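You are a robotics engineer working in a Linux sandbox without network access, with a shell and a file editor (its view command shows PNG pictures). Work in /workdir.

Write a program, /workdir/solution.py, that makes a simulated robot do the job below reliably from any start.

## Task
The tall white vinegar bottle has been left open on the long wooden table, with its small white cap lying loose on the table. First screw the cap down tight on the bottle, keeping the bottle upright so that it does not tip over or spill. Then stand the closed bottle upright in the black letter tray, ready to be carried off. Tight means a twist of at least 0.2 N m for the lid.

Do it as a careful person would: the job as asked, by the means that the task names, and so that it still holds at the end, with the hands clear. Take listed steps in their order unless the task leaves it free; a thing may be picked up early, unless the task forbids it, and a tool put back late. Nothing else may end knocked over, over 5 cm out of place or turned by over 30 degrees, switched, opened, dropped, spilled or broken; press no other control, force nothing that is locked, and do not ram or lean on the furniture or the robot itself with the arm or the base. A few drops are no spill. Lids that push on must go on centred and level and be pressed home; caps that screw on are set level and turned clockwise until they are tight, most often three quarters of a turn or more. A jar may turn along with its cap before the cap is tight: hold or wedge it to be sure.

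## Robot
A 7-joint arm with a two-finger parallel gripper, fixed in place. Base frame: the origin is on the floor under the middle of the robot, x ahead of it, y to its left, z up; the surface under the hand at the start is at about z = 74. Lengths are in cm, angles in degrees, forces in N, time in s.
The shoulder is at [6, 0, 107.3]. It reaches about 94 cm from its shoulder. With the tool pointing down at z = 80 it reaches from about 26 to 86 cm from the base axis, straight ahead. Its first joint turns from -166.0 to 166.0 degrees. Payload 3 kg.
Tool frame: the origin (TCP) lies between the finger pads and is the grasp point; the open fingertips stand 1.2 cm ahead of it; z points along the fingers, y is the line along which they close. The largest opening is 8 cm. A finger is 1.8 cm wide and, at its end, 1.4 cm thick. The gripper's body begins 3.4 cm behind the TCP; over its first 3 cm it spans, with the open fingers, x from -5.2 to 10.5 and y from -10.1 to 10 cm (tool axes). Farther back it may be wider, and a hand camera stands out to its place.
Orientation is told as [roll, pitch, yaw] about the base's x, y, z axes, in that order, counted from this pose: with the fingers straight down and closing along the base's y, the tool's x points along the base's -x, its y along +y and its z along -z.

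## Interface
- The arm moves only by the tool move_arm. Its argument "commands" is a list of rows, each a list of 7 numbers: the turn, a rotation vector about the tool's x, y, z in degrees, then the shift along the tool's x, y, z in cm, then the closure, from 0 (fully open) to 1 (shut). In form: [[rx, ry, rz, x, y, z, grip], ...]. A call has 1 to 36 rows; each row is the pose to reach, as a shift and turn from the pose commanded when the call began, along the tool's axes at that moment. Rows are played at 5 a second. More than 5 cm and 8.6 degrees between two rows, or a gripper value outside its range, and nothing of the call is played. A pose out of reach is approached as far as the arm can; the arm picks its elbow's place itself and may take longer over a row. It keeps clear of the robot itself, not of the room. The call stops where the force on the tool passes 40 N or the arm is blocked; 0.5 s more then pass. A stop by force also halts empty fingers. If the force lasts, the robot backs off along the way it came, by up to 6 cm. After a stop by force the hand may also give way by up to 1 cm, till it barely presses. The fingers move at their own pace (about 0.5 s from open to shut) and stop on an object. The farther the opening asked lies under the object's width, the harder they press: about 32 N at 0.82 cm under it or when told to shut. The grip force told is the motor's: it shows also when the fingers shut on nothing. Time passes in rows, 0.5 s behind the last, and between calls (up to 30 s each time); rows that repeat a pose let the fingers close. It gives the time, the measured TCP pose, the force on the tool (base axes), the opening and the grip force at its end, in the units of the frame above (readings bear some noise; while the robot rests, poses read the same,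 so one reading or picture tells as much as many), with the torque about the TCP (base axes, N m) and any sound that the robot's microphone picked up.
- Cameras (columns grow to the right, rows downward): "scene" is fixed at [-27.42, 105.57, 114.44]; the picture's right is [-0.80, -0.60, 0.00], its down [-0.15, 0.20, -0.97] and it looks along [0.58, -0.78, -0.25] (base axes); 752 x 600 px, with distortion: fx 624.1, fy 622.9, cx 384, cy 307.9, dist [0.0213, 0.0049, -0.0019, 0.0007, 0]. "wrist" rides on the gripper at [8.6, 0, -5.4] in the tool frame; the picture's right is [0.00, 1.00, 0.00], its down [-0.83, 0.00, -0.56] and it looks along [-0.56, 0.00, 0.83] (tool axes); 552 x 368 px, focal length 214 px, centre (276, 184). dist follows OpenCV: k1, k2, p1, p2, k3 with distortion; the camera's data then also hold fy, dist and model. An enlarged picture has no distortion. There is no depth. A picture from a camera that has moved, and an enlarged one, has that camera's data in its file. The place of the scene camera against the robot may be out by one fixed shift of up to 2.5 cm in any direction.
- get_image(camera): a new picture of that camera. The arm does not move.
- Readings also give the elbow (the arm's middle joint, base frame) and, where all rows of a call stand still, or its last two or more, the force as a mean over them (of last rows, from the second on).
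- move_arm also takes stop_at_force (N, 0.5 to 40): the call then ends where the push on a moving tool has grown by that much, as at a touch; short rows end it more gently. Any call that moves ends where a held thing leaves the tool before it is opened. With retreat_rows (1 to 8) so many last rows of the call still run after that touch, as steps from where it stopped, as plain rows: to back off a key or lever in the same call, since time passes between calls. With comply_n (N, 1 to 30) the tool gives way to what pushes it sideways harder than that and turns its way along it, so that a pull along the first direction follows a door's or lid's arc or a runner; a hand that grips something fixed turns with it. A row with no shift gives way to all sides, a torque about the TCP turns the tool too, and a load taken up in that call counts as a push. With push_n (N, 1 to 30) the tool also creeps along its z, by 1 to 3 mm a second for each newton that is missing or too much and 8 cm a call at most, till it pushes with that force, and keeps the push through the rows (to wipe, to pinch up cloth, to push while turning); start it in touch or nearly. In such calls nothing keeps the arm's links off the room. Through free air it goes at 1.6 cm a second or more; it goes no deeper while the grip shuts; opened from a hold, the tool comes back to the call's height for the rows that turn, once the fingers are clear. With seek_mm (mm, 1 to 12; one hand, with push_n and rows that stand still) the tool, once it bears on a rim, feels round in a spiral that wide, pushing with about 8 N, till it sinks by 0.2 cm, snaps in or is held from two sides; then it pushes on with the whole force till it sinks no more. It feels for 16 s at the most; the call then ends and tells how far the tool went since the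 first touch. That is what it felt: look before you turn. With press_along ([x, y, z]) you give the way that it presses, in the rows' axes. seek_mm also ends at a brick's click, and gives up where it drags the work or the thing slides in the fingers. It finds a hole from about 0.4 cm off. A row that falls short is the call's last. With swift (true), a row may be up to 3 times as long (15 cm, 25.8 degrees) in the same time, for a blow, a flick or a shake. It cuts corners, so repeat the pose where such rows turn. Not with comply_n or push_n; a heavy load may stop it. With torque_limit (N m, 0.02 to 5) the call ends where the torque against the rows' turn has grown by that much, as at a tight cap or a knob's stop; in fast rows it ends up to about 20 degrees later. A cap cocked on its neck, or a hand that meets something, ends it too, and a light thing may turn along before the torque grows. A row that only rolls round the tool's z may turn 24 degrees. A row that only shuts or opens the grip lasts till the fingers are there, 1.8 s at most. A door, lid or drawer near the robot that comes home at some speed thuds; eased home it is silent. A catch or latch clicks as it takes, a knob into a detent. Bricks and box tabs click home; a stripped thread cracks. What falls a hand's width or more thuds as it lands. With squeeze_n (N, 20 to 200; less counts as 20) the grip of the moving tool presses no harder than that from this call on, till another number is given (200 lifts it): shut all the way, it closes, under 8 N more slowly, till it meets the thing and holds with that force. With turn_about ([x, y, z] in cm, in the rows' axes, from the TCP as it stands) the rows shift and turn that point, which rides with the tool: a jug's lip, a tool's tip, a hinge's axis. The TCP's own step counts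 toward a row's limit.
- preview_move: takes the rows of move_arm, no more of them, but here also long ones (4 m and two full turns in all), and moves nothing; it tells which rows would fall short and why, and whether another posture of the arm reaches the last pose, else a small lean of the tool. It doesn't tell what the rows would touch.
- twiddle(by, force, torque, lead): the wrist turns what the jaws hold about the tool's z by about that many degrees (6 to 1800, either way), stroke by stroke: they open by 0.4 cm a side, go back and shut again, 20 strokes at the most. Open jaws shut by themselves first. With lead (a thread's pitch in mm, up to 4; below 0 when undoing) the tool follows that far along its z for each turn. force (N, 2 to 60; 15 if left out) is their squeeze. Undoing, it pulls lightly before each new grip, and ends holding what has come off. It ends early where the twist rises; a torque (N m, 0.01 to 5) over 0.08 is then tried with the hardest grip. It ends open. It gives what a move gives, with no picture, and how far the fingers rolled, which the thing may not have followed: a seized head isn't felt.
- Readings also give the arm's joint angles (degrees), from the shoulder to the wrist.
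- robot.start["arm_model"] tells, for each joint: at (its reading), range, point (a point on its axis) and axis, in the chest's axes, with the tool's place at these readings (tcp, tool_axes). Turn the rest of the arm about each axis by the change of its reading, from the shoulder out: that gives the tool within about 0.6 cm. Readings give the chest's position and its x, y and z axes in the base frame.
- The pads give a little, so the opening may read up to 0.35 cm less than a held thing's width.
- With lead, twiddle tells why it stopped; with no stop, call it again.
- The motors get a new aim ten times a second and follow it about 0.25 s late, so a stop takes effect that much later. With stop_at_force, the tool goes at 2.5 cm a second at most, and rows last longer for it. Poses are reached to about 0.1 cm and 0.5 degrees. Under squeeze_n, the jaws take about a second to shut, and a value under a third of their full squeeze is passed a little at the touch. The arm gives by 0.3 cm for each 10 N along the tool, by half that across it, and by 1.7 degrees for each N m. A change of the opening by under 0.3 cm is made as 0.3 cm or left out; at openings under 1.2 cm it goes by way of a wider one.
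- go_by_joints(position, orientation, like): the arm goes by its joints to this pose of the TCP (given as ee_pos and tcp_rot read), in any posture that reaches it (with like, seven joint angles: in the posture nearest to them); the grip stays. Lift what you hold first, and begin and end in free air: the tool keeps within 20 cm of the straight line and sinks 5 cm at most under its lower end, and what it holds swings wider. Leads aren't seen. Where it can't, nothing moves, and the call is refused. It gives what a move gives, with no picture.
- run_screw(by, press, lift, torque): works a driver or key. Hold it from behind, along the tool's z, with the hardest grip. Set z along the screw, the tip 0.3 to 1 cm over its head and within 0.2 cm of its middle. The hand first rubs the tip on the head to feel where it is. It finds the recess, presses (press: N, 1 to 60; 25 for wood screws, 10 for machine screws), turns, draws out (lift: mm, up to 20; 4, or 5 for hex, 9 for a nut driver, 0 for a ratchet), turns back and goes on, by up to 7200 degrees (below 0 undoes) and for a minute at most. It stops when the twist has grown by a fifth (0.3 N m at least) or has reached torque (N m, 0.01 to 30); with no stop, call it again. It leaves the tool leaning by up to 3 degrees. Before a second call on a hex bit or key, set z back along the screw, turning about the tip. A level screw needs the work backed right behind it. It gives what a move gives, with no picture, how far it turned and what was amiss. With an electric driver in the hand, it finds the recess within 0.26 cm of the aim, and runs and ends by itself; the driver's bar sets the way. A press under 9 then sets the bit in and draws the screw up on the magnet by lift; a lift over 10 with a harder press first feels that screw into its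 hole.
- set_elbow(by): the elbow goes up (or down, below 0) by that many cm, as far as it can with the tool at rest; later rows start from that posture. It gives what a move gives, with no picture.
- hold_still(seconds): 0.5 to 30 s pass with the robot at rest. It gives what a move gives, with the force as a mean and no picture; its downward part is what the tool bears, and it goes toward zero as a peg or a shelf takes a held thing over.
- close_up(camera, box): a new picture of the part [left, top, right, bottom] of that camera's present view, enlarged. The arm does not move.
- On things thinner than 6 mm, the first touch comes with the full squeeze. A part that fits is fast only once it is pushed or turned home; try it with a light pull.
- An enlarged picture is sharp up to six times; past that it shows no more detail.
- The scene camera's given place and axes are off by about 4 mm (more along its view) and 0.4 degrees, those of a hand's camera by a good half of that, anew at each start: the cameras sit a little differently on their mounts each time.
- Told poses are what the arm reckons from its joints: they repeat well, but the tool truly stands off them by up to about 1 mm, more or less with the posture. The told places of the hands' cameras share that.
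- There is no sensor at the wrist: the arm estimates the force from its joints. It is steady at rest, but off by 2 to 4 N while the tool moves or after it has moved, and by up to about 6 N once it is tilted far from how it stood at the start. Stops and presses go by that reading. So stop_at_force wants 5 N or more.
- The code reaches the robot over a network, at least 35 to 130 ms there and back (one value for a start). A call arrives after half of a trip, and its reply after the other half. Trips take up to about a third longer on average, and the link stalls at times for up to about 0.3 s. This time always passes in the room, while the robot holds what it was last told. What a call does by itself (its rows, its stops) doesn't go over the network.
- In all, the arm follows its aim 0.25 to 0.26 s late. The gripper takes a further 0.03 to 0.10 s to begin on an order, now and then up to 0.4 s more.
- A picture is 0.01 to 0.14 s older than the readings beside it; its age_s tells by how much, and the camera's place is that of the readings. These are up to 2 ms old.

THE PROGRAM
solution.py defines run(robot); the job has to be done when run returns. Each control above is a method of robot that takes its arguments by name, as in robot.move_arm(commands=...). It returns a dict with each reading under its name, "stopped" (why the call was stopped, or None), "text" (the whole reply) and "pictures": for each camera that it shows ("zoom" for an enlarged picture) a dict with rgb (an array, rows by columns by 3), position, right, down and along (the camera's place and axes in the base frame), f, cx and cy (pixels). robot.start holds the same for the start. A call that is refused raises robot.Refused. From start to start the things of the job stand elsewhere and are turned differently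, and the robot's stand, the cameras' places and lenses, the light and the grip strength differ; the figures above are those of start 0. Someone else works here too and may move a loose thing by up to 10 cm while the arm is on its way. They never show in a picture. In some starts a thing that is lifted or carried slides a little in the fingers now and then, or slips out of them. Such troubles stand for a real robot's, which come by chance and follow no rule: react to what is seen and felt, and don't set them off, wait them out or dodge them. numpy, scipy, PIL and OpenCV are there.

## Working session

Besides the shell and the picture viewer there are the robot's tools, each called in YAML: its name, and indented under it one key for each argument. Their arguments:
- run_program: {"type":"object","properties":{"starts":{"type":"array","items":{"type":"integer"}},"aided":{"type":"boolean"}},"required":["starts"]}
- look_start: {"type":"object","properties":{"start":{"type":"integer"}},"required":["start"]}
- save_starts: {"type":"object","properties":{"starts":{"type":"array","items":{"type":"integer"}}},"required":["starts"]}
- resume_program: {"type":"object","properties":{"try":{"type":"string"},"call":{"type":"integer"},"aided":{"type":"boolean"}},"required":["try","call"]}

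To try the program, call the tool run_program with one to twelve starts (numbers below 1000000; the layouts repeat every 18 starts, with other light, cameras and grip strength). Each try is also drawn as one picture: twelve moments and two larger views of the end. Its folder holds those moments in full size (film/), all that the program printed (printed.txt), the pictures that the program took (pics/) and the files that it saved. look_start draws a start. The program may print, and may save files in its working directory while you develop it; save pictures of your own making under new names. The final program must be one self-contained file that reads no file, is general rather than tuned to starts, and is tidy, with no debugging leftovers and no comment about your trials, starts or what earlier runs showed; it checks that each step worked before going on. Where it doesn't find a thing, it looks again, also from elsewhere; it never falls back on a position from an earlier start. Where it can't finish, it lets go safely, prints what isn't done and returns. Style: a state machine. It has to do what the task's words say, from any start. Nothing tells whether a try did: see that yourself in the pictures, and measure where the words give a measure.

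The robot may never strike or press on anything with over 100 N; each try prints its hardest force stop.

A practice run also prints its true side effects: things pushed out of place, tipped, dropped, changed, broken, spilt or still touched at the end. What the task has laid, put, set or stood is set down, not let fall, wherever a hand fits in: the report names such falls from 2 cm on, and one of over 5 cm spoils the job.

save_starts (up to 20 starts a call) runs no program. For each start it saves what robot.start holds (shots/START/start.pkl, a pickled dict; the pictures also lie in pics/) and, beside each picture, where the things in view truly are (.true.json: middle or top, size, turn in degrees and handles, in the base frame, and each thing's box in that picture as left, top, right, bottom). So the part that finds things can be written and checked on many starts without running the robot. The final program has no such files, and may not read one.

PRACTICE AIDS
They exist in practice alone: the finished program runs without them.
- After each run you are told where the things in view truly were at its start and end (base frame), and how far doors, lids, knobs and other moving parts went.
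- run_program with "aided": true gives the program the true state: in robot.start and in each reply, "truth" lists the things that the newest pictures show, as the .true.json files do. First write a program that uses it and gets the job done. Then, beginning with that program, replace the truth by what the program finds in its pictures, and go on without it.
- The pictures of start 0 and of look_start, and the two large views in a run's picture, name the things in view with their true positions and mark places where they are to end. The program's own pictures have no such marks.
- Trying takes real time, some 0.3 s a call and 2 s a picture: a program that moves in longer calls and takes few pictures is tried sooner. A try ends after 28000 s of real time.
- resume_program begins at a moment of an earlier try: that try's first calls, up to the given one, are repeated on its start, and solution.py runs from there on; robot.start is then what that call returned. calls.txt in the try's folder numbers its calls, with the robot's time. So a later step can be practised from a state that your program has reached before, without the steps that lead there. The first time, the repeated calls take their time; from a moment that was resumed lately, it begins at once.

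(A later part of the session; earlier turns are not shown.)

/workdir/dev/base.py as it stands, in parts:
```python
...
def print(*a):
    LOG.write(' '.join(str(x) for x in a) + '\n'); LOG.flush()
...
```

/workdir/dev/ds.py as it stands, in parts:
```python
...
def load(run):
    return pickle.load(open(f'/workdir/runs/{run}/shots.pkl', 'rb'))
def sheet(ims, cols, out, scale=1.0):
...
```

```bash
cd /workdir/dev; cat act.py; echo ------; cat harness.py; echo ------; cat x1.py; echo -----; cat ds.py
```

```text
# ---------------------------------------------------------------- moving

class Hand:
    """The arm, its gripper and its camera."""

    def __init__(self, robot):
        self.robot = robot
        self.closure = 0.0
        self.mount = np.zeros(6)
        self.note(robot.start)
        picture = robot.start['pictures']['wrist']
        position, axes = camera_pose(picture)
        self.camera_offset = self.axes.T @ (position - self.position)
        self.camera_axes = self.axes.T @ axes
        self.focal = picture['f']
        self.frame = np.array(picture['rgb'].shape[1::-1])

    def note(self, reply):
        self.position = np.array(reply['ee_pos'], float)
        self.axes = Rotation.from_euler('xyz', reply['tcp_rot'], degrees=True).as_matrix() @ FINGERS_DOWN
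        self.force = np.array(reply['force'], float)
        self.twist = reply['moment'][2]
        self.opening = reply['opening']
        self.stopped = reply.get('stopped')

    @property
    def yaw(self):
        """The hand's yaw, counted within the range that the wrist can roll through."""
        lowest = bearing(self.position) - 135
        return (np.degrees(np.arctan2(-self.axes[0, 1], self.axes[1, 1])) - lowest) % 360 + lowest

    @property
    def lean(self):
        return np.degrees(np.arctan2(-self.axes[:2, 2] @ heading(self.yaw), -self.axes[2, 2]))

    def play(self, rows, **options):
        self.note(self.robot.move_arm(commands=[[*map(float, row), self.closure] for row in rows], **options))

    def go(self, position, yaw=None, lean=0.0, pace=4.0, arc=False, **options):
        """Ease to a pose, in a straight line or in an arc round the robot. True if it wasn't stopped."""
        def spread(point):
            return [bearing(point), reach(point), point[2]] if arc else point

        start = np.array([*spread(self.position), self.yaw, self.lean])
        end = np.array([*spread(position), self.yaw if yaw is None else yaw, lean])

        def pose(share):
            a, b, z, turn, tilt = start + share * (end - start)
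            return at_height(SHOULDER + b * heading(a) if arc else (a, b), z), tool_axes(turn, tilt)

        fastest = np.linalg.norm(np.diff([pose(share)[0] for share in np.linspace(0, 1, 21)], axis=0), axis=1).max()
        count = 1.5 * max(20 * fastest / pace, np.linalg.norm(end[3:] - start[3:]) / 7.5, 1)
        legs = int(np.ceil(count / 35))
        shares = np.linspace(0, 1, int(np.ceil(count / legs)) + 1)[1:]
        for leg in range(legs):
            rows = []
            for share in [*(shares ** 2 * (3 - 2 * shares)), 1]:
                point, axes = pose((leg + share) / legs)
                turn = Rotation.from_matrix(self.axes.T @ axes).as_rotvec(degrees=True)
                rows.append([*turn, *(self.axes.T @ (point - self.position))])
            self.play(rows, **options)
            if self.stopped:
                return False
        return True

    def settle(self, position, yaw=None, lean=0.0):
        """Go to a pose close by and correct what is left over."""
        yaw = self.yaw if yaw is None else yaw
        for _ in range(4):
            self.go(position, yaw, lean, pace=1.0)
            if np.linalg.norm((self.position - position) * (1, 1, 0.5)) < 0.05:
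                break

    def shift(self, by, pace=0.3, **options):
        """Move the commanded pose by a short step in the base frame."""
        count = int(np.ceil(np.linalg.norm(by) / pace))
        self.play([[0, 0, 0, *(self.axes.T @ by * k / count)] for k in range(1, count + 1)], **options)
        return not self.stopped

    def roll(self, angle, pace, **options):
        """Turn clockwise about the fingers' direction."""
        count = int(np.ceil(abs(angle) / pace))
        self.play([[0, 0, angle * k / count, 0, 0, 0] for k in range(1, count + 1)], **options)
        return not self.stopped

    def stay(self, rows=3, **options):
        self.play([np.zeros(6)] * rows, **options)

    def open_to(self, width):
        self.closure = 1 - width / FULL_OPENING
        self.stay()

    def grip(self, width):
        """Shut the fingers; True if they hold something of that width."""
        self.open_to(0.0)
        return self.holds(width)

    def holds(self, width):
        return self.closure == 1 and -0.35 < self.opening - width < 0.1

    def look(self):
        view = View(self.robot.get_image(camera='wrist')['pictures']['wrist'], self.mount)
        view.hide_fingers(self.position, self.axes, self.opening)
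        return view

    def look_closely(self, point, half):
        """An enlarged view of what lies within half of a point."""
        position, axes = remount((self.position + self.axes @ self.camera_offset, self.axes @ self.camera_axes),
                                 self.mount)
        local = (point - position) @ axes
        size = np.minimum(np.array([1.5, 1.0]) * max(self.focal * half / local[2], 31), self.frame / 2)
        middle = np.clip(self.frame / 2 + self.focal * local[:2] / local[2], size, self.frame - size)
        box = [int(edge) for edge in (*(middle - size), *(middle + size))]
        return View(self.robot.close_up(camera='wrist', box=box)['pictures']['zoom'], self.mount)


# ---------------------------------------------------------------- the job

class Unfinished(Exception):
    """The job cannot go on; the message says why."""


class Job:
    """The state machine: each state is a method that returns the name of the next one."""

    VISITS = 8

    def __init__(self, robot):
        self.hand = Hand(robot)
        self.table = TABLE_Z
        self.bottle = self.cap = self.tray = None
        self.capped = self.calibrated = False
        self.cap_in_hand = np.zeros(3)
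        self.views = []
        self.undone = ['screw the cap down tight', 'stand the bottle in the tray']

    def run(self):
        state, visits = 'survey', {}
        try:
            while state != 'done':
                visits[state] = visits.get(state, 0) + 1
                if visits[state] > self.VISITS:
                    raise Unfinished(f'the step {state} keeps failing')
                state = getattr(self, state)()
        except (Unfinished, self.hand.robot.Refused) as trouble:
            print(f'Stopping: {trouble}.')
            self.let_go()
        print('Not done: ' + '; '.join(self.undone) + '.' if self.undone else 'The job is done.')

    # ---- helpers

    @property
    def rim(self):
        return self.table + BOTTLE_HEIGHT

    def travel(self, position, yaw, lean=0.0):
        """Go somewhere above the bottle's height, rising first."""
        hand = self.hand
        if hand.position[2] < self.rim + 5:
            hand.go(at_height(hand.position, self.rim + 6))
        if not hand.go(position, yaw, lean, arc=True):
            raise Unfinished(f'the arm was stopped on its way ({hand.stopped})')

    def overlook(self, direction, distance):
        """Look down on the table from high up and note where the things are."""
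        self.travel(at_height(SHOULDER + distance * heading(direction), self.table + 50), direction, 20)
        view = self.hand.look()
        self.views.append(view)
        middle = self.hand.position
        found = {'bottle': (spot_bottle(view, middle, 55, self.table, self.capped), 0.78),
                 'tray': (spot_tray(view, middle, 60, self.table), 0.75)}
        if not self.capped:
            found['cap'] = (spot_cap(view, middle, 55, self.table), 0.8)
        seen = set()
        for name, ((place, score), enough) in found.items():
            if score > enough and reach(place) > 22:
                setattr(self, name, place)
                seen.add(name)
        return seen

    def search(self, *names, near=None):
        """Look from place to place until all these things have been seen."""
        middle = bearing(self.hand.position if near is None else near)
        stands = [] if near is None else [(middle, np.clip(reach(near) - 8, 34, 60))]
        stands += [(middle + turn, distance) for distance in (38, 54) for turn in (0, 25, 50, -25, 75, -50)]
        missing = set(names)
        for direction, distance in stands:
            if -45 < direction < 105:
                missing -= self.overlook(direction, distance)
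                if not missing:
                    return
        raise Unfinished('cannot see the ' + ' and the '.join(sorted(missing)))

    def sight_mouth(self, guess, slack):
        view = self.hand.look_closely(guess, slack + 2.2)
        return view, find_mouth(view, guess, slack)

    def hover_over_mouth(self, yaw_from_bearing):
        """Bring the hand over the open bottle and measure where its mouth is. False if it isn't there."""
        hand = self.hand
        self.travel(at_height(self.bottle, self.rim + 12), bearing(self.bottle) + yaw_from_bearing)
        for height in (12, 6.5):
            if height < 12:
                hand.go(at_height(self.bottle, self.rim + height))
            _, found = self.sight_mouth(at_height(self.bottle, self.rim), 1.5)
            if found is None:
                return False
            self.bottle = found[0][:2]
        return True

    def crowds_cap(self, places):
        """Would a bottle at these places be in the way of the hand or wrist when it fetches the cap?"""
        outward = heading(bearing(self.cap))
        return distance_to_segment(places, self.cap + 5 * outward, self.cap - 14 * outward) < 17

    def outside_tray(self, places):
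        """How far places lie outside the tray's walls (below 0: inside)."""
        local = (places - self.tray[:2]) @ heading([self.tray[2] + 90, self.tray[2]]).T
        return (np.abs(local) - TRAY_HALF).max(-1)

    def free_spot(self):
        """The nearest bare spot for the bottle that is clear of the cap, the tray and the table's edge."""
        step = 0.5
        grid = square_grid(self.bottle, 45, step)
        distance = np.linalg.norm(grid - self.bottle, axis=-1)
        bare = is_bare_wood(self.views, at_height(grid, self.table)) | (distance < BOTTLE_RADIUS + 1)
        room = ndimage.distance_transform_edt(ndimage.median_filter(bare, 5)) * step
        crowded = ndimage.binary_dilation(self.crowds_cap(grid), iterations=3)
        berth = min(7.5, np.linalg.norm(self.bottle - self.cap) - 0.1)
        for needed in (7.5, 6.0):
            fits = (room > needed) & ~crowded & (reach(grid) > 32) & (reach(grid) < 66) & (self.outside_tray(grid) > 7)
            for spot in grid[fits][np.argsort(distance[fits])]:
                if distance_to_segment(self.cap, self.bottle, spot) > berth:
                    return spot
        raise Unfinished('the bottle is in the way of the cap and there is no room for it elsewhere')

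    def release(self):
        """Open the fingers and rise off the bottle."""
        hand = self.hand
        hand.open_to(6.5)
        hand.shift(3.0 * UP, stop_at_force=7)

    def put_down(self):
        """Lower what the hand holds until it stands."""
        self.hand.stay(12, push_n=3)

    def let_go(self):
        hand = self.hand
        hand.go(at_height(hand.position, self.rim + 12))

    # ---- states

    def survey(self):
        self.search('bottle', 'cap', 'tray')
        return 'measure'

    def find_bottle(self):
        self.search('bottle', near=self.bottle)
        if self.capped:
            return 'lift_bottle'
        if self.hand.holds(2 * CAP_RADIUS):
            return 'seat_cap'
        return 'find_cap' if self.calibrated else 'measure'

    def measure(self):
        """Look at the mouth from five sides to learn how the camera sits on the hand."""
        hand = self.hand
        mouth, sightings = at_height(self.bottle, self.rim), []
        for height, turn, lean in ((11, 0, 0), (5.5, 0, 0), (5.5, 75, 0), (6.7, 75, -25), (5.5, 150, 0)):
            self.travel(mouth + height * UP, bearing(mouth) + turn, lean)
            view, found = self.sight_mouth(mouth, 1.5)
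            if found is None:
                return 'find_bottle'
            sightings.append((view, found[1]))
        fit = calibrate(sightings, mouth)
        if fit is None:
            return 'find_bottle'
        hand.mount, mouth = fit
        self.bottle, self.table, self.calibrated = mouth[:2], mouth[2] - BOTTLE_HEIGHT, True
        return 'find_cap'

    def find_cap(self):
        self.hand.open_to(6.5)
        self.views.clear()
        self.search('cap', 'bottle', near=self.cap)
        return 'make_room' if self.crowds_cap(self.bottle) else 'pick_cap'

    def make_room(self):
        """Set the open bottle aside, by its neck, to where the arm can get at the cap."""
        hand = self.hand
        self.overlook(bearing(self.bottle) + 15, np.clip(reach(self.bottle) + 4, 34, 60))
        spot = self.free_spot()
        if not self.hover_over_mouth(0):
            return 'find_bottle'
        hand.go(at_height(self.bottle, self.rim + 2))
        hand.settle(at_height(self.bottle, self.rim - 0.15))
        if hand.grip(2 * NECK_RADIUS):
            yaw = hand.yaw + bearing(spot) - bearing(self.bottle)
            hand.shift(1.3 * UP)
            hand.go(at_height(spot, hand.position[2]), yaw, pace=1.3)
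            self.put_down()
            self.bottle = hand.position[:2]
        self.release()
        return 'find_cap'

    def pick_cap(self):
        hand = self.hand
        yaw = bearing(self.cap)
        top = self.table + CAP_HEIGHT
        for height, slack in ((self.rim + 7, 12), (top + 15, 2), (top + 6.5, 1)):
            stand = at_height(self.cap + 6.5 * heading(yaw), height)
            if height > self.rim:
                self.travel(stand, yaw)
            elif not hand.go(stand, yaw):
                return 'find_cap'
            view = hand.look_closely(at_height(self.cap, top), slack + 2.5)
            place, score = spot_cap(view, self.cap, slack, self.table)
            if score < 0.7 or np.linalg.norm(place - self.cap) > 2:
                return 'find_cap'
            self.cap = place
        self.cap, radius, edge = trace_circle(view, view.pale, self.cap, top, CAP_RADIUS, 0.3)
        self.trace = radius, len(edge)
        hand.go(at_height(self.cap, top + 2.2), yaw)
        hand.settle(at_height(self.cap, top), yaw)
        self.cap_in_hand = hand.axes.T @ (at_height(self.cap, top) - hand.position) * (1, 0, 1)
        if not hand.grip(2 * CAP_RADIUS):
            return 'find_cap'
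        hand.go(hand.position + 6 * UP, pace=2)
        self.held_view = hand.look_closely(hand.position, 3)
        return 'seat_cap'

    def seat_cap(self):
        hand = self.hand
        there = self.hover_over_mouth(160)
        if not hand.holds(2 * CAP_RADIUS):
            return 'find_cap'
        if not there:
            return 'find_bottle'
        self.held_view = hand.look_closely(hand.position, 3)
        yaw = hand.yaw
        offset = tool_axes(yaw) @ self.cap_in_hand
        for probe in [np.zeros(2), *(0.12 * heading([0, 180, 90, 270]))]:
            start = at_height(self.bottle + probe, self.rim + CAP_HEIGHT + 0.4) - offset
            hand.go(start + 0.3 * UP, yaw, pace=2)
            hand.settle(start, yaw)
            hand.shift(-2.0 * UP, pace=0.2, stop_at_force=6)
            if hand.position[2] + offset[2] < self.rim + 0.9:
                return 'run_down'
        raise Unfinished('the cap does not go on the neck')

    def run_down(self):
        hand = self.hand
        hand.stay(3, push_n=8)
        for _ in range(2):
            hand.roll(130, 8, push_n=8)
        hand.stay(6, push_n=1)
        self.capped = True
        self.top = self.table + CAPPED_HEIGHT
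        self.bottle = hand.position[:2]
        self.release()
        return 'tighten'

    def tighten(self):
        raise Unfinished('todo')


def run(robot):
    Job(robot).run()
------


import pickle, traceback, builtins
np.set_printoptions(precision=2, suppress=True, linewidth=200)
LOG = open('log.txt', 'w')
def log(*a):
    LOG.write(' '.join(str(x) for x in a) + '\n'); LOG.flush()
class Spy:
    def __init__(s, robot):
        s.r = robot; s.start = robot.start; s.Refused = robot.Refused; s.truth = {}; s.n = 0; s.shots = []; s.last = robot.start; s.state = ''
        s.eat(robot.start)
    def eat(s, rep):
        s.fresh = set()
        for t in rep.get('truth') or []:
            if t['name'] in ('white vinegar bottle', 'lid', 'outgoing tray'):
                s.truth[t['name']] = t; s.fresh.add(t['name'])
    def brief(s):
        out = ''
        for k, n in (('white vinegar bottle', 'B'), ('lid', 'L'), ('outgoing tray', 'T')):
            if k in s.fresh: t = s.truth[k]; out += f" {n}{t['centre']} y{t['yaw']:.0f} t{t['tilt']}"
        if {'lid', 'white vinegar bottle'} <= s.fresh: out += f" rel {s.rel():.0f}"
        return out
    def rel(s): return (s.truth['lid']['yaw'] - s.truth['white vinegar bottle']['yaw'] + 180) % 360 - 180
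    def __getattr__(s, name):
        f = getattr(s.r, name)
        def call(**kw):
            s.n += 1
            rep = f(**kw); s.eat(rep)
            if 'ee_pos' in rep:
                s.last = rep
                opts = {k: v for k, v in kw.items() if k != 'commands'}
                extra = [l for l in rep['text'].split('\n') if 'sound' in l or 'heard' in l or 'thud' in l or 'click' in l]
                log(f"  {s.n} t={rep['t']} n={len(kw.get('commands', []))} {opts or ''} p={rep['ee_pos']} r={rep['tcp_rot']} F={rep['force']} Mz={rep['moment'][2]} o={rep['opening']} g={rep['grip_force']} q7={rep['joint angles'][6]}", (rep['stopped'] or '')[:110], *extra)
            else:
                log(f"  {s.n} {name}", s.brief())
                s.shots.append(dict(n=s.n, state=s.state, name=name, pic=list(rep['pictures'].values())[0], last={k: s.last[k] for k in ('ee_pos', 'tcp_rot', 'opening')}, truth=rep.get('truth')))
            return rep
        return call
STATES = [n for n in vars(Job) if n in 'survey find_bottle measure find_cap make_room pick_cap seat_cap run_down tighten lift_bottle carry set_down verify return_cap right_cap cross_wall check_twist feel_twist'.split()]
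def spy_job(robot, cls=Job):
    spy = Spy(robot); job = cls(spy); job.spy = spy; job.path = []
    for n in STATES:
        def wrap(n=n, f=getattr(job, n)):
            spy.state = n; log('STATE', n); job.path.append(n)
            r = f()
            log('  END', n, '->', r, 'bottle', job.bottle, 'cap', job.cap, 'tray', job.tray, 'table', round(job.table, 2), getattr(job, 'trace', ''))
            return r
        setattr(job, n, wrap)
    return job
def drive(job):
    try:
        job.run()
    except Exception:
        log(traceback.format_exc()); print('CRASH', traceback.format_exc()[-300:])
    print(' '.join(job.path))
    pickle.dump(job.spy.shots, open('shots.pkl', 'wb'))
def run(robot):
    drive(spy_job(robot))
------
class X(Job):
    def peek(self, tag):
        self.hand.look(); h = self.hand; s = self.spy
        turned = (self.rel0 - s.rel()) % 360 if hasattr(self, 'rel0') else None
        log('RES', tag, 'turned', turned, h.position, 'F', h.force, 'Mz', h.twist, s.brief(), h.stopped or '')
    def run_down(self):
        self.peek('seated'); self.rel0 = self.spy.rel()
        r = Job.run_down(self); self.peek('run'); return r
    def tighten(self):
        hand = self.hand
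        for P, mode in ((15, 'grip'), (20, 'grip'), (25, 'top'), (30, 'top'), (35, 'top')):
            yaw = bearing(self.bottle) + 120
            hand.go(at_height(self.bottle, self.top + 2.5), yaw)
            self.peek('hover'); b = np.array(self.spy.truth['lid']['centre'][:2]); self.bottle = b
            if mode == 'grip':
                hand.open_to(6); hand.settle(at_height(b, self.top + 0.3)); hand.grip(3.6)
            else:
                hand.open_to(2.6); hand.settle(at_height(b, self.top + 1.3))
            d = at_height(-0.35 * P / 30 * heading(bearing(b)), -P / 27 - (0.1 if mode == 'top' else 0))
            hand.shift(d, pace=0.2)
            kw = dict(push_n=P) if P <= 30 else {}
            self.peek(f'{mode} {P} pressed')
            for i in range(3):
                ok = hand.roll(35, 5, **kw); self.peek(f'{mode} {P}')
                if not ok: break
            hand.shift(-d * max(hand.force[2], 1) / P, pace=0.3)
            if mode == 'grip': hand.open_to(6)
            hand.shift(2 * UP)
        raise Unfinished('end')
def run(robot):
    drive(spy_job(robot, X))
-----
import pickle, numpy as np, cv2, sys
def load(run):
    return pickle.load(open(f'/workdir/runs/{run}/shots.pkl', 'rb'))
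def sheet(ims, cols, out, scale=1.0):
    h = max(i.shape[0] for i in ims); w = max(i.shape[1] for i in ims)
    rows = (len(ims) + cols - 1) // cols
    S = np.zeros((rows * h, cols * w, 3), np.uint8)
    for k, im in enumerate(ims):
        if im.ndim == 2: im = np.dstack([im] * 3)
        S[k // cols * h:k // cols * h + im.shape[0], k % cols * w:k % cols * w + im.shape[1]] = im
    if scale != 1: S = cv2.resize(S, None, fx=scale, fy=scale, interpolation=cv2.INTER_AREA)
    cv2.imwrite(out, S[:, :, ::-1])
```

```bash
cd /workdir/runs/013_start2; cut -c1-260 log.txt | sed -n 1,200p
```

```text
STATE survey
  1 t=3.6 n=15  p=[23.69, 33.59, 124.01] r=[0.1, 20.1, 62.1] F=[1.6, 0.8, -1.8] Mz=-0.01 o=8.0 g=0.0 q7=1.3 
  2 get_image  B[36.8, 23.3, 86.6] y-97 t0 T[25.0, 81.6, 77.0] y-43 t0
  3 t=6.7 n=8  p=[7.86, 37.9, 123.93] r=[0.0, 20.0, 87.3] F=[4.5, 2.4, -0.4] Mz=-0.04 o=8.0 g=0.1 q7=-2.1 
  4 get_image  B[36.8, 23.3, 86.6] y-97 t0 T[25.0, 81.6, 77.0] y-43 t0
  5 t=11.0 n=14  p=[36.32, 22.99, 124.11] r=[0.0, 19.9, 37.3] F=[0.7, 1.1, 0.5] Mz=0.17 o=8.0 g=0.0 q7=4.6 
  6 get_image  B[36.8, 23.3, 86.6] y-97 t0 T[25.0, 81.6, 77.0] y-43 t0
  END survey -> measure bottle [36.72 23.39] cap [46.51 28.29] tray [25.27 81.61 45.55] table 74.0 
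STATE measure
  7 t=13.9 n=7  p=[36.64, 23.41, 110.31] r=[0.2, 0.0, 37.3] F=[0.8, 0.3, 1.4] Mz=0.3 o=8.0 g=0.0 q7=7.7 
  8 close_up  B[36.8, 23.3, 86.6] y-97 t0 L[46.7, 28.3, 74.8] y-45 t0 T[25.0, 81.6, 77.0] y-43 t0 rel 52
  9 t=15.5 n=4  p=[36.75, 23.38, 104.78] r=[-0.2, 0.0, 37.3] F=[0.2, 0.6, -1.2] Mz=0.23 o=8.0 g=0.0 q7=8.1 
  10 close_up  B[36.8, 23.3, 86.6] y-97 t0 L[46.7, 28.3, 74.8] y-45 t0 T[25.0, 81.6, 77.0] y-43 t0 rel 52
  11 t=19.5 n=16  p=[36.76, 23.39, 104.78] r=[-0.3, 0.0, 112.2] F=[1.6, 1.4, -1.9] Mz=0.0 o=8.0 g=0.0 q7=-60.3 
  12 close_up  B[36.8, 23.3, 86.6] y-97 t0 L[46.7, 28.3, 74.8] y-45 t0 T[25.0, 81.6, 77.0] y-43 t0 rel 52
  13 t=21.7 n=7  p=[36.72, 23.44, 106.01] r=[0.1, -24.8, 112.3] F=[-0.1, -0.5, -2.6] Mz=0.08 o=8.0 g=0.0 q7=-73.7 
  14 close_up  B[36.8, 23.3, 86.6] y-97 t0 L[46.7, 28.3, 74.8] y-45 t0 T[25.0, 81.6, 77.0] y-43 t0 rel 52
  15 t=25.9 n=17  p=[36.71, 23.38, 104.84] r=[0.0, -0.3, -173.0] F=[1.9, 0.3, -0.5] Mz=0.0 o=8.0 g=0.0 q7=-124.6 
  16 close_up  B[36.8, 23.3, 86.6] y-97 t0 L[46.7, 28.3, 74.8] y-45 t0 T[25.0, 81.6, 77.0] y-43 t0 rel 52
  END measure -> find_cap bottle [36.77 23.43] cap [46.51 28.29] tray [25.27 81.61 45.55] table 73.95 
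STATE find_cap
  17 t=27.4 n=3  p=[36.71, 23.38, 104.84] r=[0.0, -0.3, -173.0] F=[1.9, 0.3, -0.5] Mz=-0.01 o=6.5 g=0.1 q7=-124.6 
  18 t=34.4 n=32  p=[39.9, 23.63, 123.91] r=[0.1, 19.7, 35.5] F=[-0.1, 0.4, -1.7] Mz=-0.04 o=6.5 g=0.1 q7=3.5 
  19 get_image  B[36.8, 23.3, 86.6] y-97 t0 T[25.0, 81.6, 77.0] y-43 t0
  END find_cap -> make_room bottle [36.8  23.33] cap [46.74 28.42] tray [25.56 81.67 45.67] table 73.95 
STATE make_room
  20 t=37.0 n=6  p=[32.16, 33.73, 123.92] r=[-0.1, 20.2, 51.8] F=[1.9, -0.1, -0.7] Mz=-0.05 o=6.5 g=0.1 q7=2.0 
  21 get_image  B[36.8, 23.3, 86.6] y-97 t0 T[25.0, 81.6, 77.0] y-43 t0
  22 t=40.1 n=8  p=[36.91, 23.39, 111.23] r=[0.0, 0.0, 37.0] F=[1.3, 0.4, -1.3] Mz=0.19 o=6.5 g=0.1 q7=9.8 
  23 close_up  B[36.8, 23.3, 86.6] y-97 t0 L[46.7, 28.3, 74.8] y-45 t0 T[25.0, 81.6, 77.0] y-43 t0 rel 52
  24 t=41.7 n=4  p=[36.75, 23.39, 105.77] r=[0.0, 0.0, 37.0] F=[2.1, -1.1, -0.2] Mz=0.05 o=6.5 g=0.0 q7=9.6 
  25 close_up  B[36.8, 23.3, 86.6] y-97 t0 L[46.7, 28.3, 74.8] y-45 t0 T[25.0, 81.6, 77.0] y-43 t0 rel 52
  26 t=43.1 n=3  p=[36.76, 23.39, 101.25] r=[0.0, 0.0, 37.0] F=[2.0, -0.2, -0.9] Mz=-0.02 o=6.5 g=0.1 q7=9.2 
  27 t=44.8 n=5  p=[36.74, 23.42, 99.13] r=[0.0, 0.0, 37.0] F=[1.5, 0.2, -0.1] Mz=0.17 o=6.5 g=0.0 q7=8.8 
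  28 t=46.4 n=3  p=[36.75, 23.4, 99.13] r=[0.0, 0.0, 37.0] F=[1.9, -0.5, -0.4] Mz=0.16 o=2.9 g=43.9 q7=8.8 
  29 t=48.1 n=5  p=[36.76, 23.41, 100.61] r=[0.0, -0.1, 37.0] F=[2.8, -1.2, 1.1] Mz=0.06 o=0.57 g=44.3 q7=9.5 
  30 t=50.0 n=21  p=[34.32, 27.15, 100.82] r=[0.2, -0.2, 43.0] F=[3.2, 0.2, 0.1] Mz=-0.15 o=0.0 g=34.3 q7=8.3 stopped in row 7: the held thing left the tool; the commanded pose is now the measured one
  31 t=53.0 n=12 {'push_n': 3} p=[34.41, 27.2, 100.83] r=[0.2, -0.2, 43.1] F=[1.3, -1.3, 3.9] Mz=-0.06 o=0.0 g=34.1 q7=8.1 
  32 t=55.2 n=3  p=[34.41, 27.19, 100.8] r=[0.3, -0.1, 43.2] F=[0.8, -0.6, -1.1] Mz=0.11 o=6.5 g=0.1 q7=8.0 
  33 t=57.9 n=10 {'stop_at_force': 7} p=[34.36, 27.16, 103.63] r=[0.3, -0.1, 43.1] F=[1.8, 0.6, -3.6] Mz=-0.08 o=6.5 g=0.1 q7=8.1 
  END make_room -> find_cap bottle [34.41 27.2 ] cap [46.72 28.49] tray [25.56 81.67 45.67] table 73.95 
STATE find_cap
  34 t=59.1 n=3  p=[34.35, 27.16, 103.6] r=[0.3, -0.1, 43.2] F=[1.8, 0.6, -3.7] Mz=-0.07 o=6.5 g=0.2 q7=8.1 
  35 t=60.3 n=3  p=[34.32, 27.11, 105.26] r=[0.3, -0.1, 43.1] F=[0.9, 0.4, -3.6] Mz=-0.24 o=6.5 g=0.0 q7=8.1 
  36 t=62.8 n=9  p=[40.09, 24.01, 124.0] r=[-0.5, 19.8, 34.7] F=[-0.6, 1.2, -1.9] Mz=-0.07 o=6.5 g=0.1 q7=4.4 
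  37 get_image  B[37.2, 23.0, 86.6] y-92 t0 T[25.0, 81.6, 77.0] y-43 t0
  END find_cap -> make_room bottle [37.19 23.11] cap [46.68 28.28] tray [25.56 81.65 45.58] table 73.95 
STATE make_room
  38 t=65.4 n=6  p=[32.63, 33.56, 123.99] r=[0.0, 20.0, 51.6] F=[1.4, 0.1, -1.0] Mz=-0.03 o=6.5 g=0.0 q7=1.8 
  39 get_image  B[37.2, 23.0, 86.6] y-92 t0 T[25.0, 81.6, 77.0] y-43 t0
  40 t=68.5 n=8  p=[37.14, 22.81, 111.22] r=[0.1, 0.2, 36.2] F=[2.3, 1.4, -1.3] Mz=0.06 o=6.5 g=0.0 q7=9.3 
  41 close_up  B[37.2, 23.0, 86.6] y-92 t0 L[46.7, 28.3, 74.8] y-45 t0 T[25.0, 81.6, 77.0] y-43 t0 rel 47
  42 t=70.2 n=4  p=[37.26, 23.1, 105.75] r=[0.1, 0.2, 36.2] F=[1.4, -1.0, -1.0] Mz=0.22 o=6.5 g=0.1 q7=9.8 
  43 close_up  B[37.2, 23.0, 86.6] y-92 t0 L[46.7, 28.3, 74.8] y-45 t0 T[25.0, 81.6, 77.0] y-43 t0 rel 47
  44 t=71.6 n=3  p=[37.2, 23.01, 101.25] r=[-0.1, -0.4, 36.2] F=[0.9, 0.0, 0.5] Mz=0.04 o=6.5 g=0.0 q7=9.6 
  45 t=73.3 n=5  p=[37.24, 23.03, 99.15] r=[0.1, 0.3, 36.2] F=[1.1, 1.1, -0.5] Mz=0.09 o=6.5 g=0.0 q7=8.8 
  46 t=74.9 n=3  p=[37.2, 23.05, 99.16] r=[0.0, 0.2, 36.2] F=[2.5, 0.8, -0.3] Mz=0.2 o=2.95 g=43.8 q7=9.0 
  47 t=76.6 n=5  p=[37.2, 23.06, 100.43] r=[0.2, 0.3, 36.2] F=[0.2, 1.3, -10.1] Mz=-0.03 o=2.95 g=44.3 q7=8.9 
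  48 t=81.4 n=21  p=[27.77, 37.33, 100.34] r=[-0.3, 0.0, 59.7] F=[1.0, 0.8, -10.8] Mz=0.14 o=2.95 g=43.5 q7=3.8 
  49 t=84.5 n=12 {'push_n': 3} p=[27.77, 37.3, 99.22] r=[-0.2, 0.0, 59.7] F=[1.1, 1.5, -6.3] Mz=0.15 o=2.95 g=43.7 q7=3.6 
  50 t=85.9 n=3  p=[27.79, 37.33, 99.18] r=[-0.2, 0.0, 59.7] F=[0.6, 1.2, -0.8] Mz=0.02 o=6.55 g=0.0 q7=3.6 
  51 t=88.5 n=10 {'stop_at_force': 7} p=[27.77, 37.31, 102.19] r=[-0.2, -0.1, 59.7] F=[1.9, -0.6, -1.8] Mz=-0.26 o=6.55 g=0.0 q7=3.8 
  END make_room -> find_cap bottle [27.77 37.3 ] cap [46.67 28.32] tray [25.56 81.65 45.58] table 73.95 
STATE find_cap
  52 t=89.8 n=3  p=[27.77, 37.31, 102.16] r=[-0.2, 0.0, 59.7] F=[1.9, -0.5, -1.8] Mz=-0.25 o=6.55 g=0.1 q7=3.8 
  53 t=91.0 n=3  p=[27.73, 37.33, 105.28] r=[-0.2, 0.0, 59.7] F=[0.9, -0.7, -1.3] Mz=0.08 o=6.55 g=0.2 q7=3.9 
  54 t=93.9 n=11  p=[40.17, 23.67, 123.88] r=[0.0, 20.0, 34.7] F=[0.5, 0.4, -2.5] Mz=-0.12 o=6.55 g=0.0 q7=4.4 
  55 get_image  B[27.9, 37.3, 86.6] y-71 t0 T[25.0, 81.6, 77.0] y-43 t0
  END find_cap -> pick_cap bottle [28.07 37.37] cap [46.76 28.2 ] tray [25.56 81.58 45.63] table 73.95 
STATE pick_cap
  56 t=97.3 n=10  p=[52.06, 31.91, 106.22] r=[0.1, 0.1, 34.6] F=[1.4, -1.8, -0.5] Mz=0.19 o=6.55 g=0.1 q7=-0.9 
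  57 close_up  B[27.9, 37.3, 86.6] y-71 t0 L[46.7, 28.3, 74.8] y-45 t0 T[25.0, 81.6, 77.0] y-43 t0 rel 26
  58 t=99.5 n=7  p=[52.01, 32.18, 90.53] r=[0.0, 0.1, 34.6] F=[2.0, -1.2, -0.9] Mz=0.13 o=6.55 g=0.0 q7=-7.0 
  59 close_up  B[27.9, 37.3, 86.6] y-71 t0 L[46.7, 28.3, 74.8] y-45 t0 T[25.0, 81.6, 77.0] y-43 t0 rel 26
  60 t=101.3 n=5  p=[52.05, 32.09, 82.07] r=[0.0, 0.1, 34.6] F=[1.8, 0.6, -1.7] Mz=0.37 o=6.55 g=0.1 q7=-11.4 
  61 close_up  B[27.9, 37.3, 86.6] y-71 t0 L[46.7, 28.3, 74.8] y-45 t0 T[25.0, 81.6, 77.0] y-43 t0 rel 26
  62 t=102.9 n=4  p=[46.68, 28.38, 77.76] r=[0.3, -0.4, 35.1] F=[1.9, -0.3, -2.2] Mz=0.12 o=6.55 g=0.0 q7=-17.1 
  63 t=104.5 n=5  p=[46.63, 28.35, 75.46] r=[-0.4, -0.1, 34.6] F=[1.5, 0.7, 0.2] Mz=0.02 o=6.55 g=0.0 q7=-17.0 
  64 t=105.8 n=3  p=[46.64, 28.34, 75.59] r=[0.0, 0.1, 34.6] F=[1.7, 0.9, -1.7] Mz=0.06 o=6.55 g=0.1 q7=-17.4 
  65 t=107.0 n=3  p=[46.67, 28.44, 75.58] r=[0.0, 0.1, 34.6] F=[1.8, 0.8, -1.7] Mz=0.17 o=6.55 g=0.1 q7=-17.3 
  66 t=108.3 n=3  p=[46.65, 28.35, 75.6] r=[0.0, 0.1, 34.6] F=[1.6, 1.1, -1.7] Mz=0.36 o=6.55 g=0.1 q7=-17.4 
  67 t=109.7 n=3  p=[46.65, 28.34, 75.56] r=[0.0, 0.1, 34.6] F=[2.1, 1.5, -1.0] Mz=0.04 o=3.45 g=44.2 q7=-17.4 
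  68 t=111.5 n=6  p=[46.6, 28.38, 81.55] r=[0.0, 0.1, 34.6] F=[0.8, -0.2, -3.7] Mz=-0.04 o=3.45 g=43.9 q7=-12.2 
  69 close_up  B[27.9, 37.3, 86.6] y-71 t0 L[46.6, 28.4, 80.9] y-45 t0 T[25.0, 81.6, 77.0] y-43 t0 rel 26
  END pick_cap -> seat_cap bottle [28.07 37.37] cap [46.65 28.39] tray [25.56 81.58 45.63] table 73.95 (np.float64(1.7655723001653911), 90)
STATE seat_cap
  70 t=114.3 n=10  p=[46.61, 28.23, 105.26] r=[0.0, -0.1, 34.6] F=[0.9, -0.7, -1.6] Mz=-0.24 o=3.42 g=44.0 q7=3.4 
  71 t=119.0 n=20  p=[37.61, 34.0, 108.31] r=[0.1, -0.1, 127.0] F=[1.6, 0.2, -1.3] Mz=0.13 o=3.42 g=43.3 q7=-73.1 
  72 t=123.6 n=20  p=[28.06, 37.35, 111.18] r=[-0.3, 0.2, -140.5] F=[2.7, -1.2, -2.1] Mz=0.12 o=3.42 g=43.4 q7=-149.0 
  73 close_up  B[27.9, 37.3, 86.6] y-71 t0 L[28.1, 37.3, 110.1] y141 t0 T[25.0, 81.6, 77.0] y-43 t0 rel -148
  74 t=125.2 n=4  p=[27.86, 37.35, 105.79] r=[0.3, 0.2, -140.4] F=[0.1, 0.2, -1.1] Mz=0.33 o=3.42 g=43.1 q7=-148.6 
  75 close_up  B[27.9, 37.3, 86.6] y-71 t0 L[27.8, 37.4, 104.7] y141 t0 T[25.0, 81.6, 77.0] y-43 t0 rel -148
  76 close_up  B[27.9, 37.3, 86.6] y-71 t0 L[27.8, 37.4, 104.7] y141 t0 T[25.0, 81.6, 77.0] y-43 t0 rel -148
  77 t=127.2 n=5  p=[27.87, 37.41, 101.57] r=[-0.2, 0.0, -140.4] F=[0.4, 0.0, -1.0] Mz=0.37 o=3.42 g=42.6 q7=-150.0 
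  78 t=128.4 n=3  p=[27.89, 37.43, 101.32] r=[-0.2, 0.0, -140.4] F=[-0.2, -0.4, -1.6] Mz=0.01 o=3.42 g=43.1 q7=-150.0 
  79 t=129.7 n=10 {'stop_at_force': 6} p=[27.9, 37.42, 101.22] r=[-0.2, 0.0, -140.4] F=[0.0, -0.1, -0.9] Mz=0.05 o=3.42 g=43.3 q7=-150.1 stopped in row 3: the force on the tool changed by as much as was asked; the commanded pose now lies on the ro
  80 t=130.9 n=3  p=[27.94, 37.39, 101.57] r=[0.3, -0.1, -140.4] F=[0.6, -0.4, -2.0] Mz=-0.06 o=3.42 g=42.8 q7=-149.9 
  81 t=132.2 n=3  p=[28.08, 37.43, 101.34] r=[0.3, -0.1, -140.4] F=[0.5, -0.2, -2.0] Mz=0.16 o=3.42 g=43.5 q7=-150.2 
  82 t=133.4 n=3  p=[28.05, 37.38, 101.27] r=[-0.4, 0.1, -140.4] F=[0.5, -0.1, -2.1] Mz=0.05 o=3.42 g=42.9 q7=-150.4 
  83 t=134.6 n=10 {'stop_at_force': 6} p=[28.05, 37.39, 101.22] r=[-0.4, 0.1, -140.4] F=[0.8, 0.2, -1.3] Mz=0.09 o=3.42 g=42.9 q7=-150.5 stopped in row 3: the force on the tool changed by as much as was asked; the commanded pose now lies on the ro
  84 t=135.9 n=3  p=[27.8, 37.35, 101.59] r=[0.3, -0.2, -140.4] F=[1.3, -0.3, -2.4] Mz=0.05 o=3.42 g=43.1 q7=-149.7 
  85 t=137.1 n=3  p=[27.77, 37.44, 101.32] r=[-0.4, 0.1, -140.4] F=[1.7, -0.7, -0.3] Mz=0.03 o=3.42 g=42.7 q7=-150.1 
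  86 t=138.2 n=10 {'stop_at_force': 6} p=[27.75, 37.46, 101.23] r=[-0.4, 0.1, -140.4] F=[1.9, -0.5, 0.5] Mz=0.1 o=3.42 g=43.0 q7=-150.1 stopped in row 2: the force on the tool changed by as much as was asked; the commanded pose now lies on the ro
  87 t=139.4 n=3  p=[27.85, 37.5, 101.63] r=[0.3, -0.1, -140.4] F=[1.0, -0.2, -2.4] Mz=0.07 o=3.42 g=42.8 q7=-149.9 
  88 t=140.7 n=3  p=[27.96, 37.59, 101.25] r=[-0.1, 0.0, -140.4] F=[1.7, -1.2, -1.7] Mz=0.0 o=3.42 g=43.2 q7=-150.3 
  89 t=141.9 n=3  p=[27.89, 37.49, 101.23] r=[-0.1, 0.0, -140.4] F=[1.8, -0.9, -1.9] Mz=0.05 o=3.42 g=43.0 q7=-150.2 
  90 t=143.1 n=10 {'stop_at_force': 6} p=[27.9, 37.5, 101.19] r=[-0.1, 0.0, -140.4] F=[1.5, -0.9, -0.9] Mz=0.07 o=3.42 g=42.9 q7=-150.3 stopped in row 3: the force on the tool changed by as much as was asked; the commanded pose now lies on the ro
  91 t=144.3 n=3  p=[27.87, 37.21, 101.58] r=[-0.1, 0.0, -140.4] F=[0.7, -1.3, -1.9] Mz=-0.12 o=3.42 g=43.0 q7=-150.1 
  92 t=145.6 n=3  p=[27.92, 37.33, 101.35] r=[-0.1, 0.0, -140.4] F=[0.0, -1.6, -0.7] Mz=0.21 o=3.42 g=42.8 q7=-150.3 
  93 t=146.8 n=3  p=[27.87, 37.22, 101.23] r=[0.3, 0.2, -140.4] F=[0.2, -1.1, -1.4] Mz=0.04 o=3.42 g=43.3 q7=-149.7 
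  94 t=148.1 n=3  p=[27.93, 37.34, 101.33] r=[-0.1, 0.0, -140.4] F=[0.1, -1.3, -2.3] Mz=0.04 o=3.42 g=42.8 q7=-150.3 
  95 t=149.3 n=3  p=[27.88, 37.23, 101.34] r=[-0.1, 0.0, -140.4] F=[0.4, -1.0, -2.1] Mz=0.04 o=3.42 g=43.3 q7=-150.2 
  96 t=150.6 n=10 {'stop_at_force': 6} p=[27.88, 37.24, 101.19] r=[-0.1, 0.0, -140.4] F=[-0.3, -0.8, -2.3] Mz=0.1 o=3.42 g=43.7 q7=-150.3 stopped in row 3: the force on the tool changed by as much as was asked; the commanded pose now lies on the ro
  97 t=152.2 n=5  p=[27.86, 37.25, 111.3] r=[0.0, -0.2, -140.4] F=[0.6, 0.6, -3.0] Mz=-0.07 o=3.42 g=43.1 q7=-149.4 
```

```bash
cd /workdir/runs/013_start3; grep -E "RES|STATE|END" log.txt | cut -c1-260
```

```text
STATE survey
  END survey -> measure bottle [27.75 30.18] cap [53.88 21.17] tray [34.07 76.36 37.89] table 74.0 
STATE measure
  END measure -> find_cap bottle [27.71 30.49] cap [53.88 21.17] tray [34.07 76.36 37.89] table 73.96 
STATE find_cap
  END find_cap -> pick_cap bottle [27.67 30.43] cap [53.93 21.17] tray [33.79 77.33 39.22] table 73.96 
STATE pick_cap
  END pick_cap -> seat_cap bottle [27.67 30.43] cap [53.78 21.22] tray [33.79 77.33 39.22] table 73.96 (np.float64(1.7646540823715662), 90)
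STATE seat_cap
  END seat_cap -> run_down bottle [27.7  30.49] cap [53.78 21.22] tray [33.79 77.33 39.22] table 73.96 (np.float64(1.7646540823715662), 90)
STATE run_down
RES seated turned None [27.71 30.52 99.89] F [1.8 0.5 1.4] Mz 0.08  B[27.7, 30.5, 86.6] y-51 t0 L[27.7, 30.5, 99.1] y146 t0 T[33.8, 77.3, 77.0] y-51 t0 rel -163 stopped in row 9: the force on the tool changed by as much as was asked; the commanded pose now lie
RES run turned 245.0 [ 27.72  30.49 102.65] F [ 1.2 -0.9 -1.1] Mz -0.21  B[28.0, 30.6, 86.6] y-66 t0 L[28.0, 30.6, 98.9] y-114 t0 T[33.8, 77.3, 77.0] y-51 t0 rel -48 
  END run_down -> tighten bottle [27.65 30.47] cap [53.78 21.22] tray [33.79 77.33 39.22] table 73.96 (np.float64(1.7646540823715662), 90)
STATE tighten
RES hover turned 245.0 [ 27.64  30.52 102.08] F [-0.2  0.7  1.1] Mz -0.13  B[28.0, 30.6, 86.6] y-66 t0 L[28.0, 30.6, 98.9] y-114 t0 T[33.8, 77.3, 77.0] y-51 t0 rel -48 
RES grip 15 pressed turned 245.0 [28.01 30.59 99.92] F [-1.   1.4 12.1] Mz 0.0  B[28.0, 30.6, 86.6] y-66 t0 L[28.0, 30.6, 98.9] y-114 t0 T[33.8, 77.3, 77.0] y-51 t0 rel -48 
RES grip 15 turned 252.0 [27.99 30.63 99.91] F [ 0.9  1.4 14.4] Mz -0.01  B[28.0, 30.7, 86.6] y-93 t0 L[28.0, 30.7, 98.9] y-148 t0 T[33.8, 77.3, 77.0] y-51 t0 rel -55 
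RES grip 15 turned 255.0 [27.97 30.58 99.9 ] F [-0.6  0.  14.9] Mz 0.07  B[28.0, 30.6, 86.6] y-124 t0 L[28.0, 30.6, 98.9] y178 t0 T[33.8, 77.3, 77.0] y-51 t0 rel -58 
RES grip 15 turned 255.0 [28.01 30.53 99.88] F [ 1.  -0.2 13.8] Mz -0.09  B[28.0, 30.6, 86.7] y-158 t0 L[28.0, 30.6, 98.9] y144 t0 T[33.8, 77.3, 77.0] y-51 t0 rel -58 
RES hover turned 255.0 [ 28.03  30.53 102.12] F [-0.8  1.4 -1.3] Mz -0.06  B[28.0, 30.6, 86.6] y-158 t0 L[28.0, 30.6, 98.9] y144 t0 T[33.8, 77.3, 77.0] y-51 t0 rel -58 
RES grip 20 pressed turned 255.0 [28.05 30.59 99.9 ] F [ 0.8  1.5 15.7] Mz -0.05  B[28.0, 30.6, 86.6] y-158 t0 L[28.0, 30.6, 98.9] y144 t0 T[33.8, 77.3, 77.0] y-51 t0 rel -58 
RES grip 20 turned 258.0 [28.02 30.6  99.82] F [-0.5 -1.2 19.2] Mz 0.0  B[28.0, 30.6, 86.6] y172 t0 L[28.0, 30.6, 98.9] y111 t0 T[33.8, 77.3, 77.0] y-51 t0 rel -61 
RES grip 20 turned 260.0 [27.99 30.61 99.77] F [-1.6  1.3 19.7] Mz 0.03  B[28.0, 30.6, 86.6] y140 t0 L[28.0, 30.6, 98.9] y77 t0 T[33.8, 77.3, 77.0] y-51 t0 rel -63 
RES grip 20 turned 261.0 [28.05 30.66 99.78] F [ 0.5  0.6 19.4] Mz -0.01  B[28.1, 30.7, 86.6] y107 t0 L[28.1, 30.7, 98.9] y43 t0 T[33.8, 77.3, 77.0] y-51 t0 rel -64 
RES hover turned 261.0 [ 28.01  30.65 102.1 ] F [-0.3  0.2  0.2] Mz -0.13  B[28.1, 30.7, 86.6] y106 t0 L[28.1, 30.7, 98.9] y42 t0 T[33.8, 77.3, 77.0] y-51 t0 rel -64 
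RES top 25 pressed turned 261.0 [ 28.09  30.68 100.84] F [ 0.3  1.6 23.9] Mz 0.01  B[28.1, 30.7, 86.6] y106 t0 L[28.1, 30.7, 98.9] y42 t0 T[33.8, 77.3, 77.0] y-51 t0 rel -64 
RES top 25 turned 268.0 [ 28.05  30.54 100.85] F [ 0.9 -1.5 22.8] Mz 0.19  B[28.0, 30.6, 86.6] y84 t0 L[28.0, 30.6, 98.8] y13 t0 T[33.8, 77.3, 77.0] y-51 t0 rel -71 
RES top 25 turned 270.0 [ 28.06  30.57 100.84] F [ 0.9 -0.3 24.7] Mz 0.18  B[28.0, 30.7, 86.6] y55 t0 L[28.0, 30.7, 98.8] y-18 t0 T[33.8, 77.3, 77.0] y-51 t0 rel -73 
RES top 25 turned 270.0 [ 28.04  30.68 100.82] F [ 2.3  1.  25.3] Mz 0.07  B[28.1, 30.8, 86.6] y25 t0 L[28.1, 30.8, 98.8] y-48 t0 T[33.8, 77.3, 77.0] y-51 t0 rel -73 
RES hover turned 270.0 [ 28.14  30.69 102.15] F [-0.3 -0.8 -0.1] Mz -0.04  B[28.1, 30.8, 86.6] y25 t0 L[28.1, 30.8, 98.8] y-48 t0 T[33.8, 77.3, 77.0] y-51 t0 rel -73 
RES top 30 pressed turned 270.0 [ 28.05  30.81 100.85] F [ 1.1  3.1 25.8] Mz -0.01  B[28.1, 30.8, 86.7] y25 t0 L[28.1, 30.8, 98.8] y-48 t0 T[33.8, 77.3, 77.0] y-51 t0 rel -73 
RES top 30 turned 270.0 [ 28.01  30.74 100.82] F [ 3.4  0.  28.6] Mz 0.17  B[28.1, 30.9, 86.6] y-3 t0 L[28.1, 30.9, 98.8] y-76 t0 T[33.8, 77.3, 77.0] y-51 t0 rel -73 
RES top 30 turned 270.0 [ 28.04  30.77 100.82] F [ 1.2  0.2 30.7] Mz 0.22  B[28.2, 30.9, 86.6] y-33 t0 L[28.2, 30.9, 98.8] y-106 t0 T[33.8, 77.3, 77.0] y-51 t0 rel -73 
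RES top 30 turned 270.0 [ 28.06  30.73 100.82] F [-0.7 -0.9 30.1] Mz 0.12  B[28.2, 30.8, 86.6] y-64 t0 L[28.2, 30.8, 98.8] y-137 t0 T[33.8, 77.3, 77.0] y-51 t0 rel -73 
RES hover turned 270.0 [ 28.08  30.81 102.14] F [ 0.7  0.8 -1.1] Mz 0.05  B[28.2, 30.8, 86.6] y-64 t0 L[28.2, 30.8, 98.8] y-137 t0 T[33.8, 77.3, 77.0] y-51 t0 rel -73 
RES top 35 pressed turned 269.0 [ 28.21  30.77 100.84] F [ 3.9  1.4 29.4] Mz -0.04  B[28.2, 30.8, 86.7] y-64 t0 L[28.2, 30.8, 98.8] y-136 t0 T[33.8, 77.3, 77.0] y-51 t0 rel -72 
RES top 35 turned 270.0 [ 28.17  30.64 100.85] F [-0.5 -2.2 29.7] Mz 0.29  B[28.1, 30.7, 86.6] y-93 t0 L[28.1, 30.7, 98.8] y-166 t0 T[33.8, 77.3, 77.0] y-51 t0 rel -73 
RES top 35 turned 270.0 [ 28.16  30.73 100.81] F [-0.5  0.7 27.1] Mz 0.22  B[28.2, 30.9, 86.6] y-124 t0 L[28.2, 30.9, 98.8] y163 t0 T[33.8, 77.3, 77.0] y-51 t0 rel -73 
RES top 35 turned 270.0 [ 28.14  30.73 100.81] F [ 0.6 -0.8 29.3] Mz 0.2  B[28.3, 30.8, 86.6] y-154 t0 L[28.3, 30.8, 98.8] y133 t0 T[33.8, 77.3, 77.0] y-51 t0 rel -73 
```

```bash
cd /workdir/dev; cat > v1.py <<'E'
from ds import *
S=load('013_start2')
ims=[s['pic']['rgb'] for s in S if s['n'] in (61,69,73,75,76)]
S3=load('013_start3')
print([(s['n'],s['state']) for s in S3][:25])
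ims+=[s['pic']['rgb'] for s in S3 if s['state']=='seat_cap'][-1:]
print([i.shape for i in ims])
sheet(ims,3,'v1.png',0.6)
for s in S:
    if s['n'] in (69,73,75): print(s['last'],[t for t in s['truth'] if t['name'] in('lid','white vinegar bottle')])
E
python v1.py; ls /workdir/runs/013_start2 /workdir/runs/013_start2/film; cat /workdir/runs/013_start2/printed.txt | tail -20 | cut -c1-400
```

```text
[(2, 'survey'), (4, 'survey'), (6, 'survey'), (8, 'survey'), (10, 'measure'), (12, 'measure'), (14, 'measure'), (16, 'measure'), (18, 'measure'), (22, 'find_cap'), (24, 'pick_cap'), (26, 'pick_cap'), (28, 'pick_cap'), (34, 'pick_cap'), (38, 'seat_cap'), (40, 'seat_cap'), (41, 'seat_cap'), (45, 'run_down'), (52, 'run_down'), (55, 'tighten'), (60, 'tighten'), (62, 'tighten'), (64, 'tighten'), (66, 'tighten'), (71, 'tighten')]
[(368, 552, 3), (368, 552, 3), (368, 552, 3), (368, 552, 3), (368, 552, 3), (368, 552, 3)]
{'ee_pos': [46.6, 28.38, 81.55], 'tcp_rot': [0.0, 0.1, 34.6], 'opening': 3.45} [{'name': 'white vinegar bottle', 'centre': [27.9, 37.3, 86.6], 'size': [8.0, 8.0, 25.3], 'yaw': -71.0, 'tilt': 0, 'foot_top_z': [74.0, 99.3]}, {'name': 'lid', 'centre': [46.6, 28.4, 80.9], 'size': [3.6, 3.6, 1.6], 'yaw': -45.0, 'tilt': 0, 'foot_top_z': [80.1, 81.7]}]
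{'ee_pos': [28.06, 37.35, 111.18], 'tcp_rot': [-0.3, 0.2, -140.5], 'opening': 3.42} [{'name': 'white vinegar bottle', 'centre': [27.9, 37.3, 86.6], 'size': [8.0, 8.0, 25.3], 'yaw': -71.0, 'tilt': 0, 'foot_top_z': [74.0, 99.3]}, {'name': 'lid', 'centre': [28.1, 37.3, 110.1], 'size': [3.6, 3.6, 1.6], 'yaw': 141.0, 'tilt': 0, 'foot_top_z': [109.3, 110.9]}]
{'ee_pos': [27.86, 37.35, 105.79], 'tcp_rot': [0.3, 0.2, -140.4], 'opening': 3.42} [{'name': 'white vinegar bottle', 'centre': [27.9, 37.3, 86.6], 'size': [8.0, 8.0, 25.3], 'yaw': -71.0, 'tilt': 0, 'foot_top_z': [74.0, 99.3]}, {'name': 'lid', 'centre': [27.8, 37.4, 104.7], 'size': [3.6, 3.6, 1.6], 'yaw': 141.0, 'tilt': 0, 'foot_top_z': [103.9, 105.5]}]
/workdir/runs/013_start2:
calls.txt
film
film.png
log.txt
pics
printed.txt
shots.pkl
solution.py

/workdir/runs/013_start2/film:
00_0s.png
01_14s.png
02_26s.png
03_40s.png
04_53s.png
05_65s.png
06_89s.png
07_100s.png
08_112s.png
09_125s.png
10_139s.png
11_152s.png
Stopping: the cap does not go on the neck.
Not done: screw the cap down tight; stand the bottle in the tray.
survey measure find_cap make_room find_cap make_room find_cap pick_cap seat_cap
```

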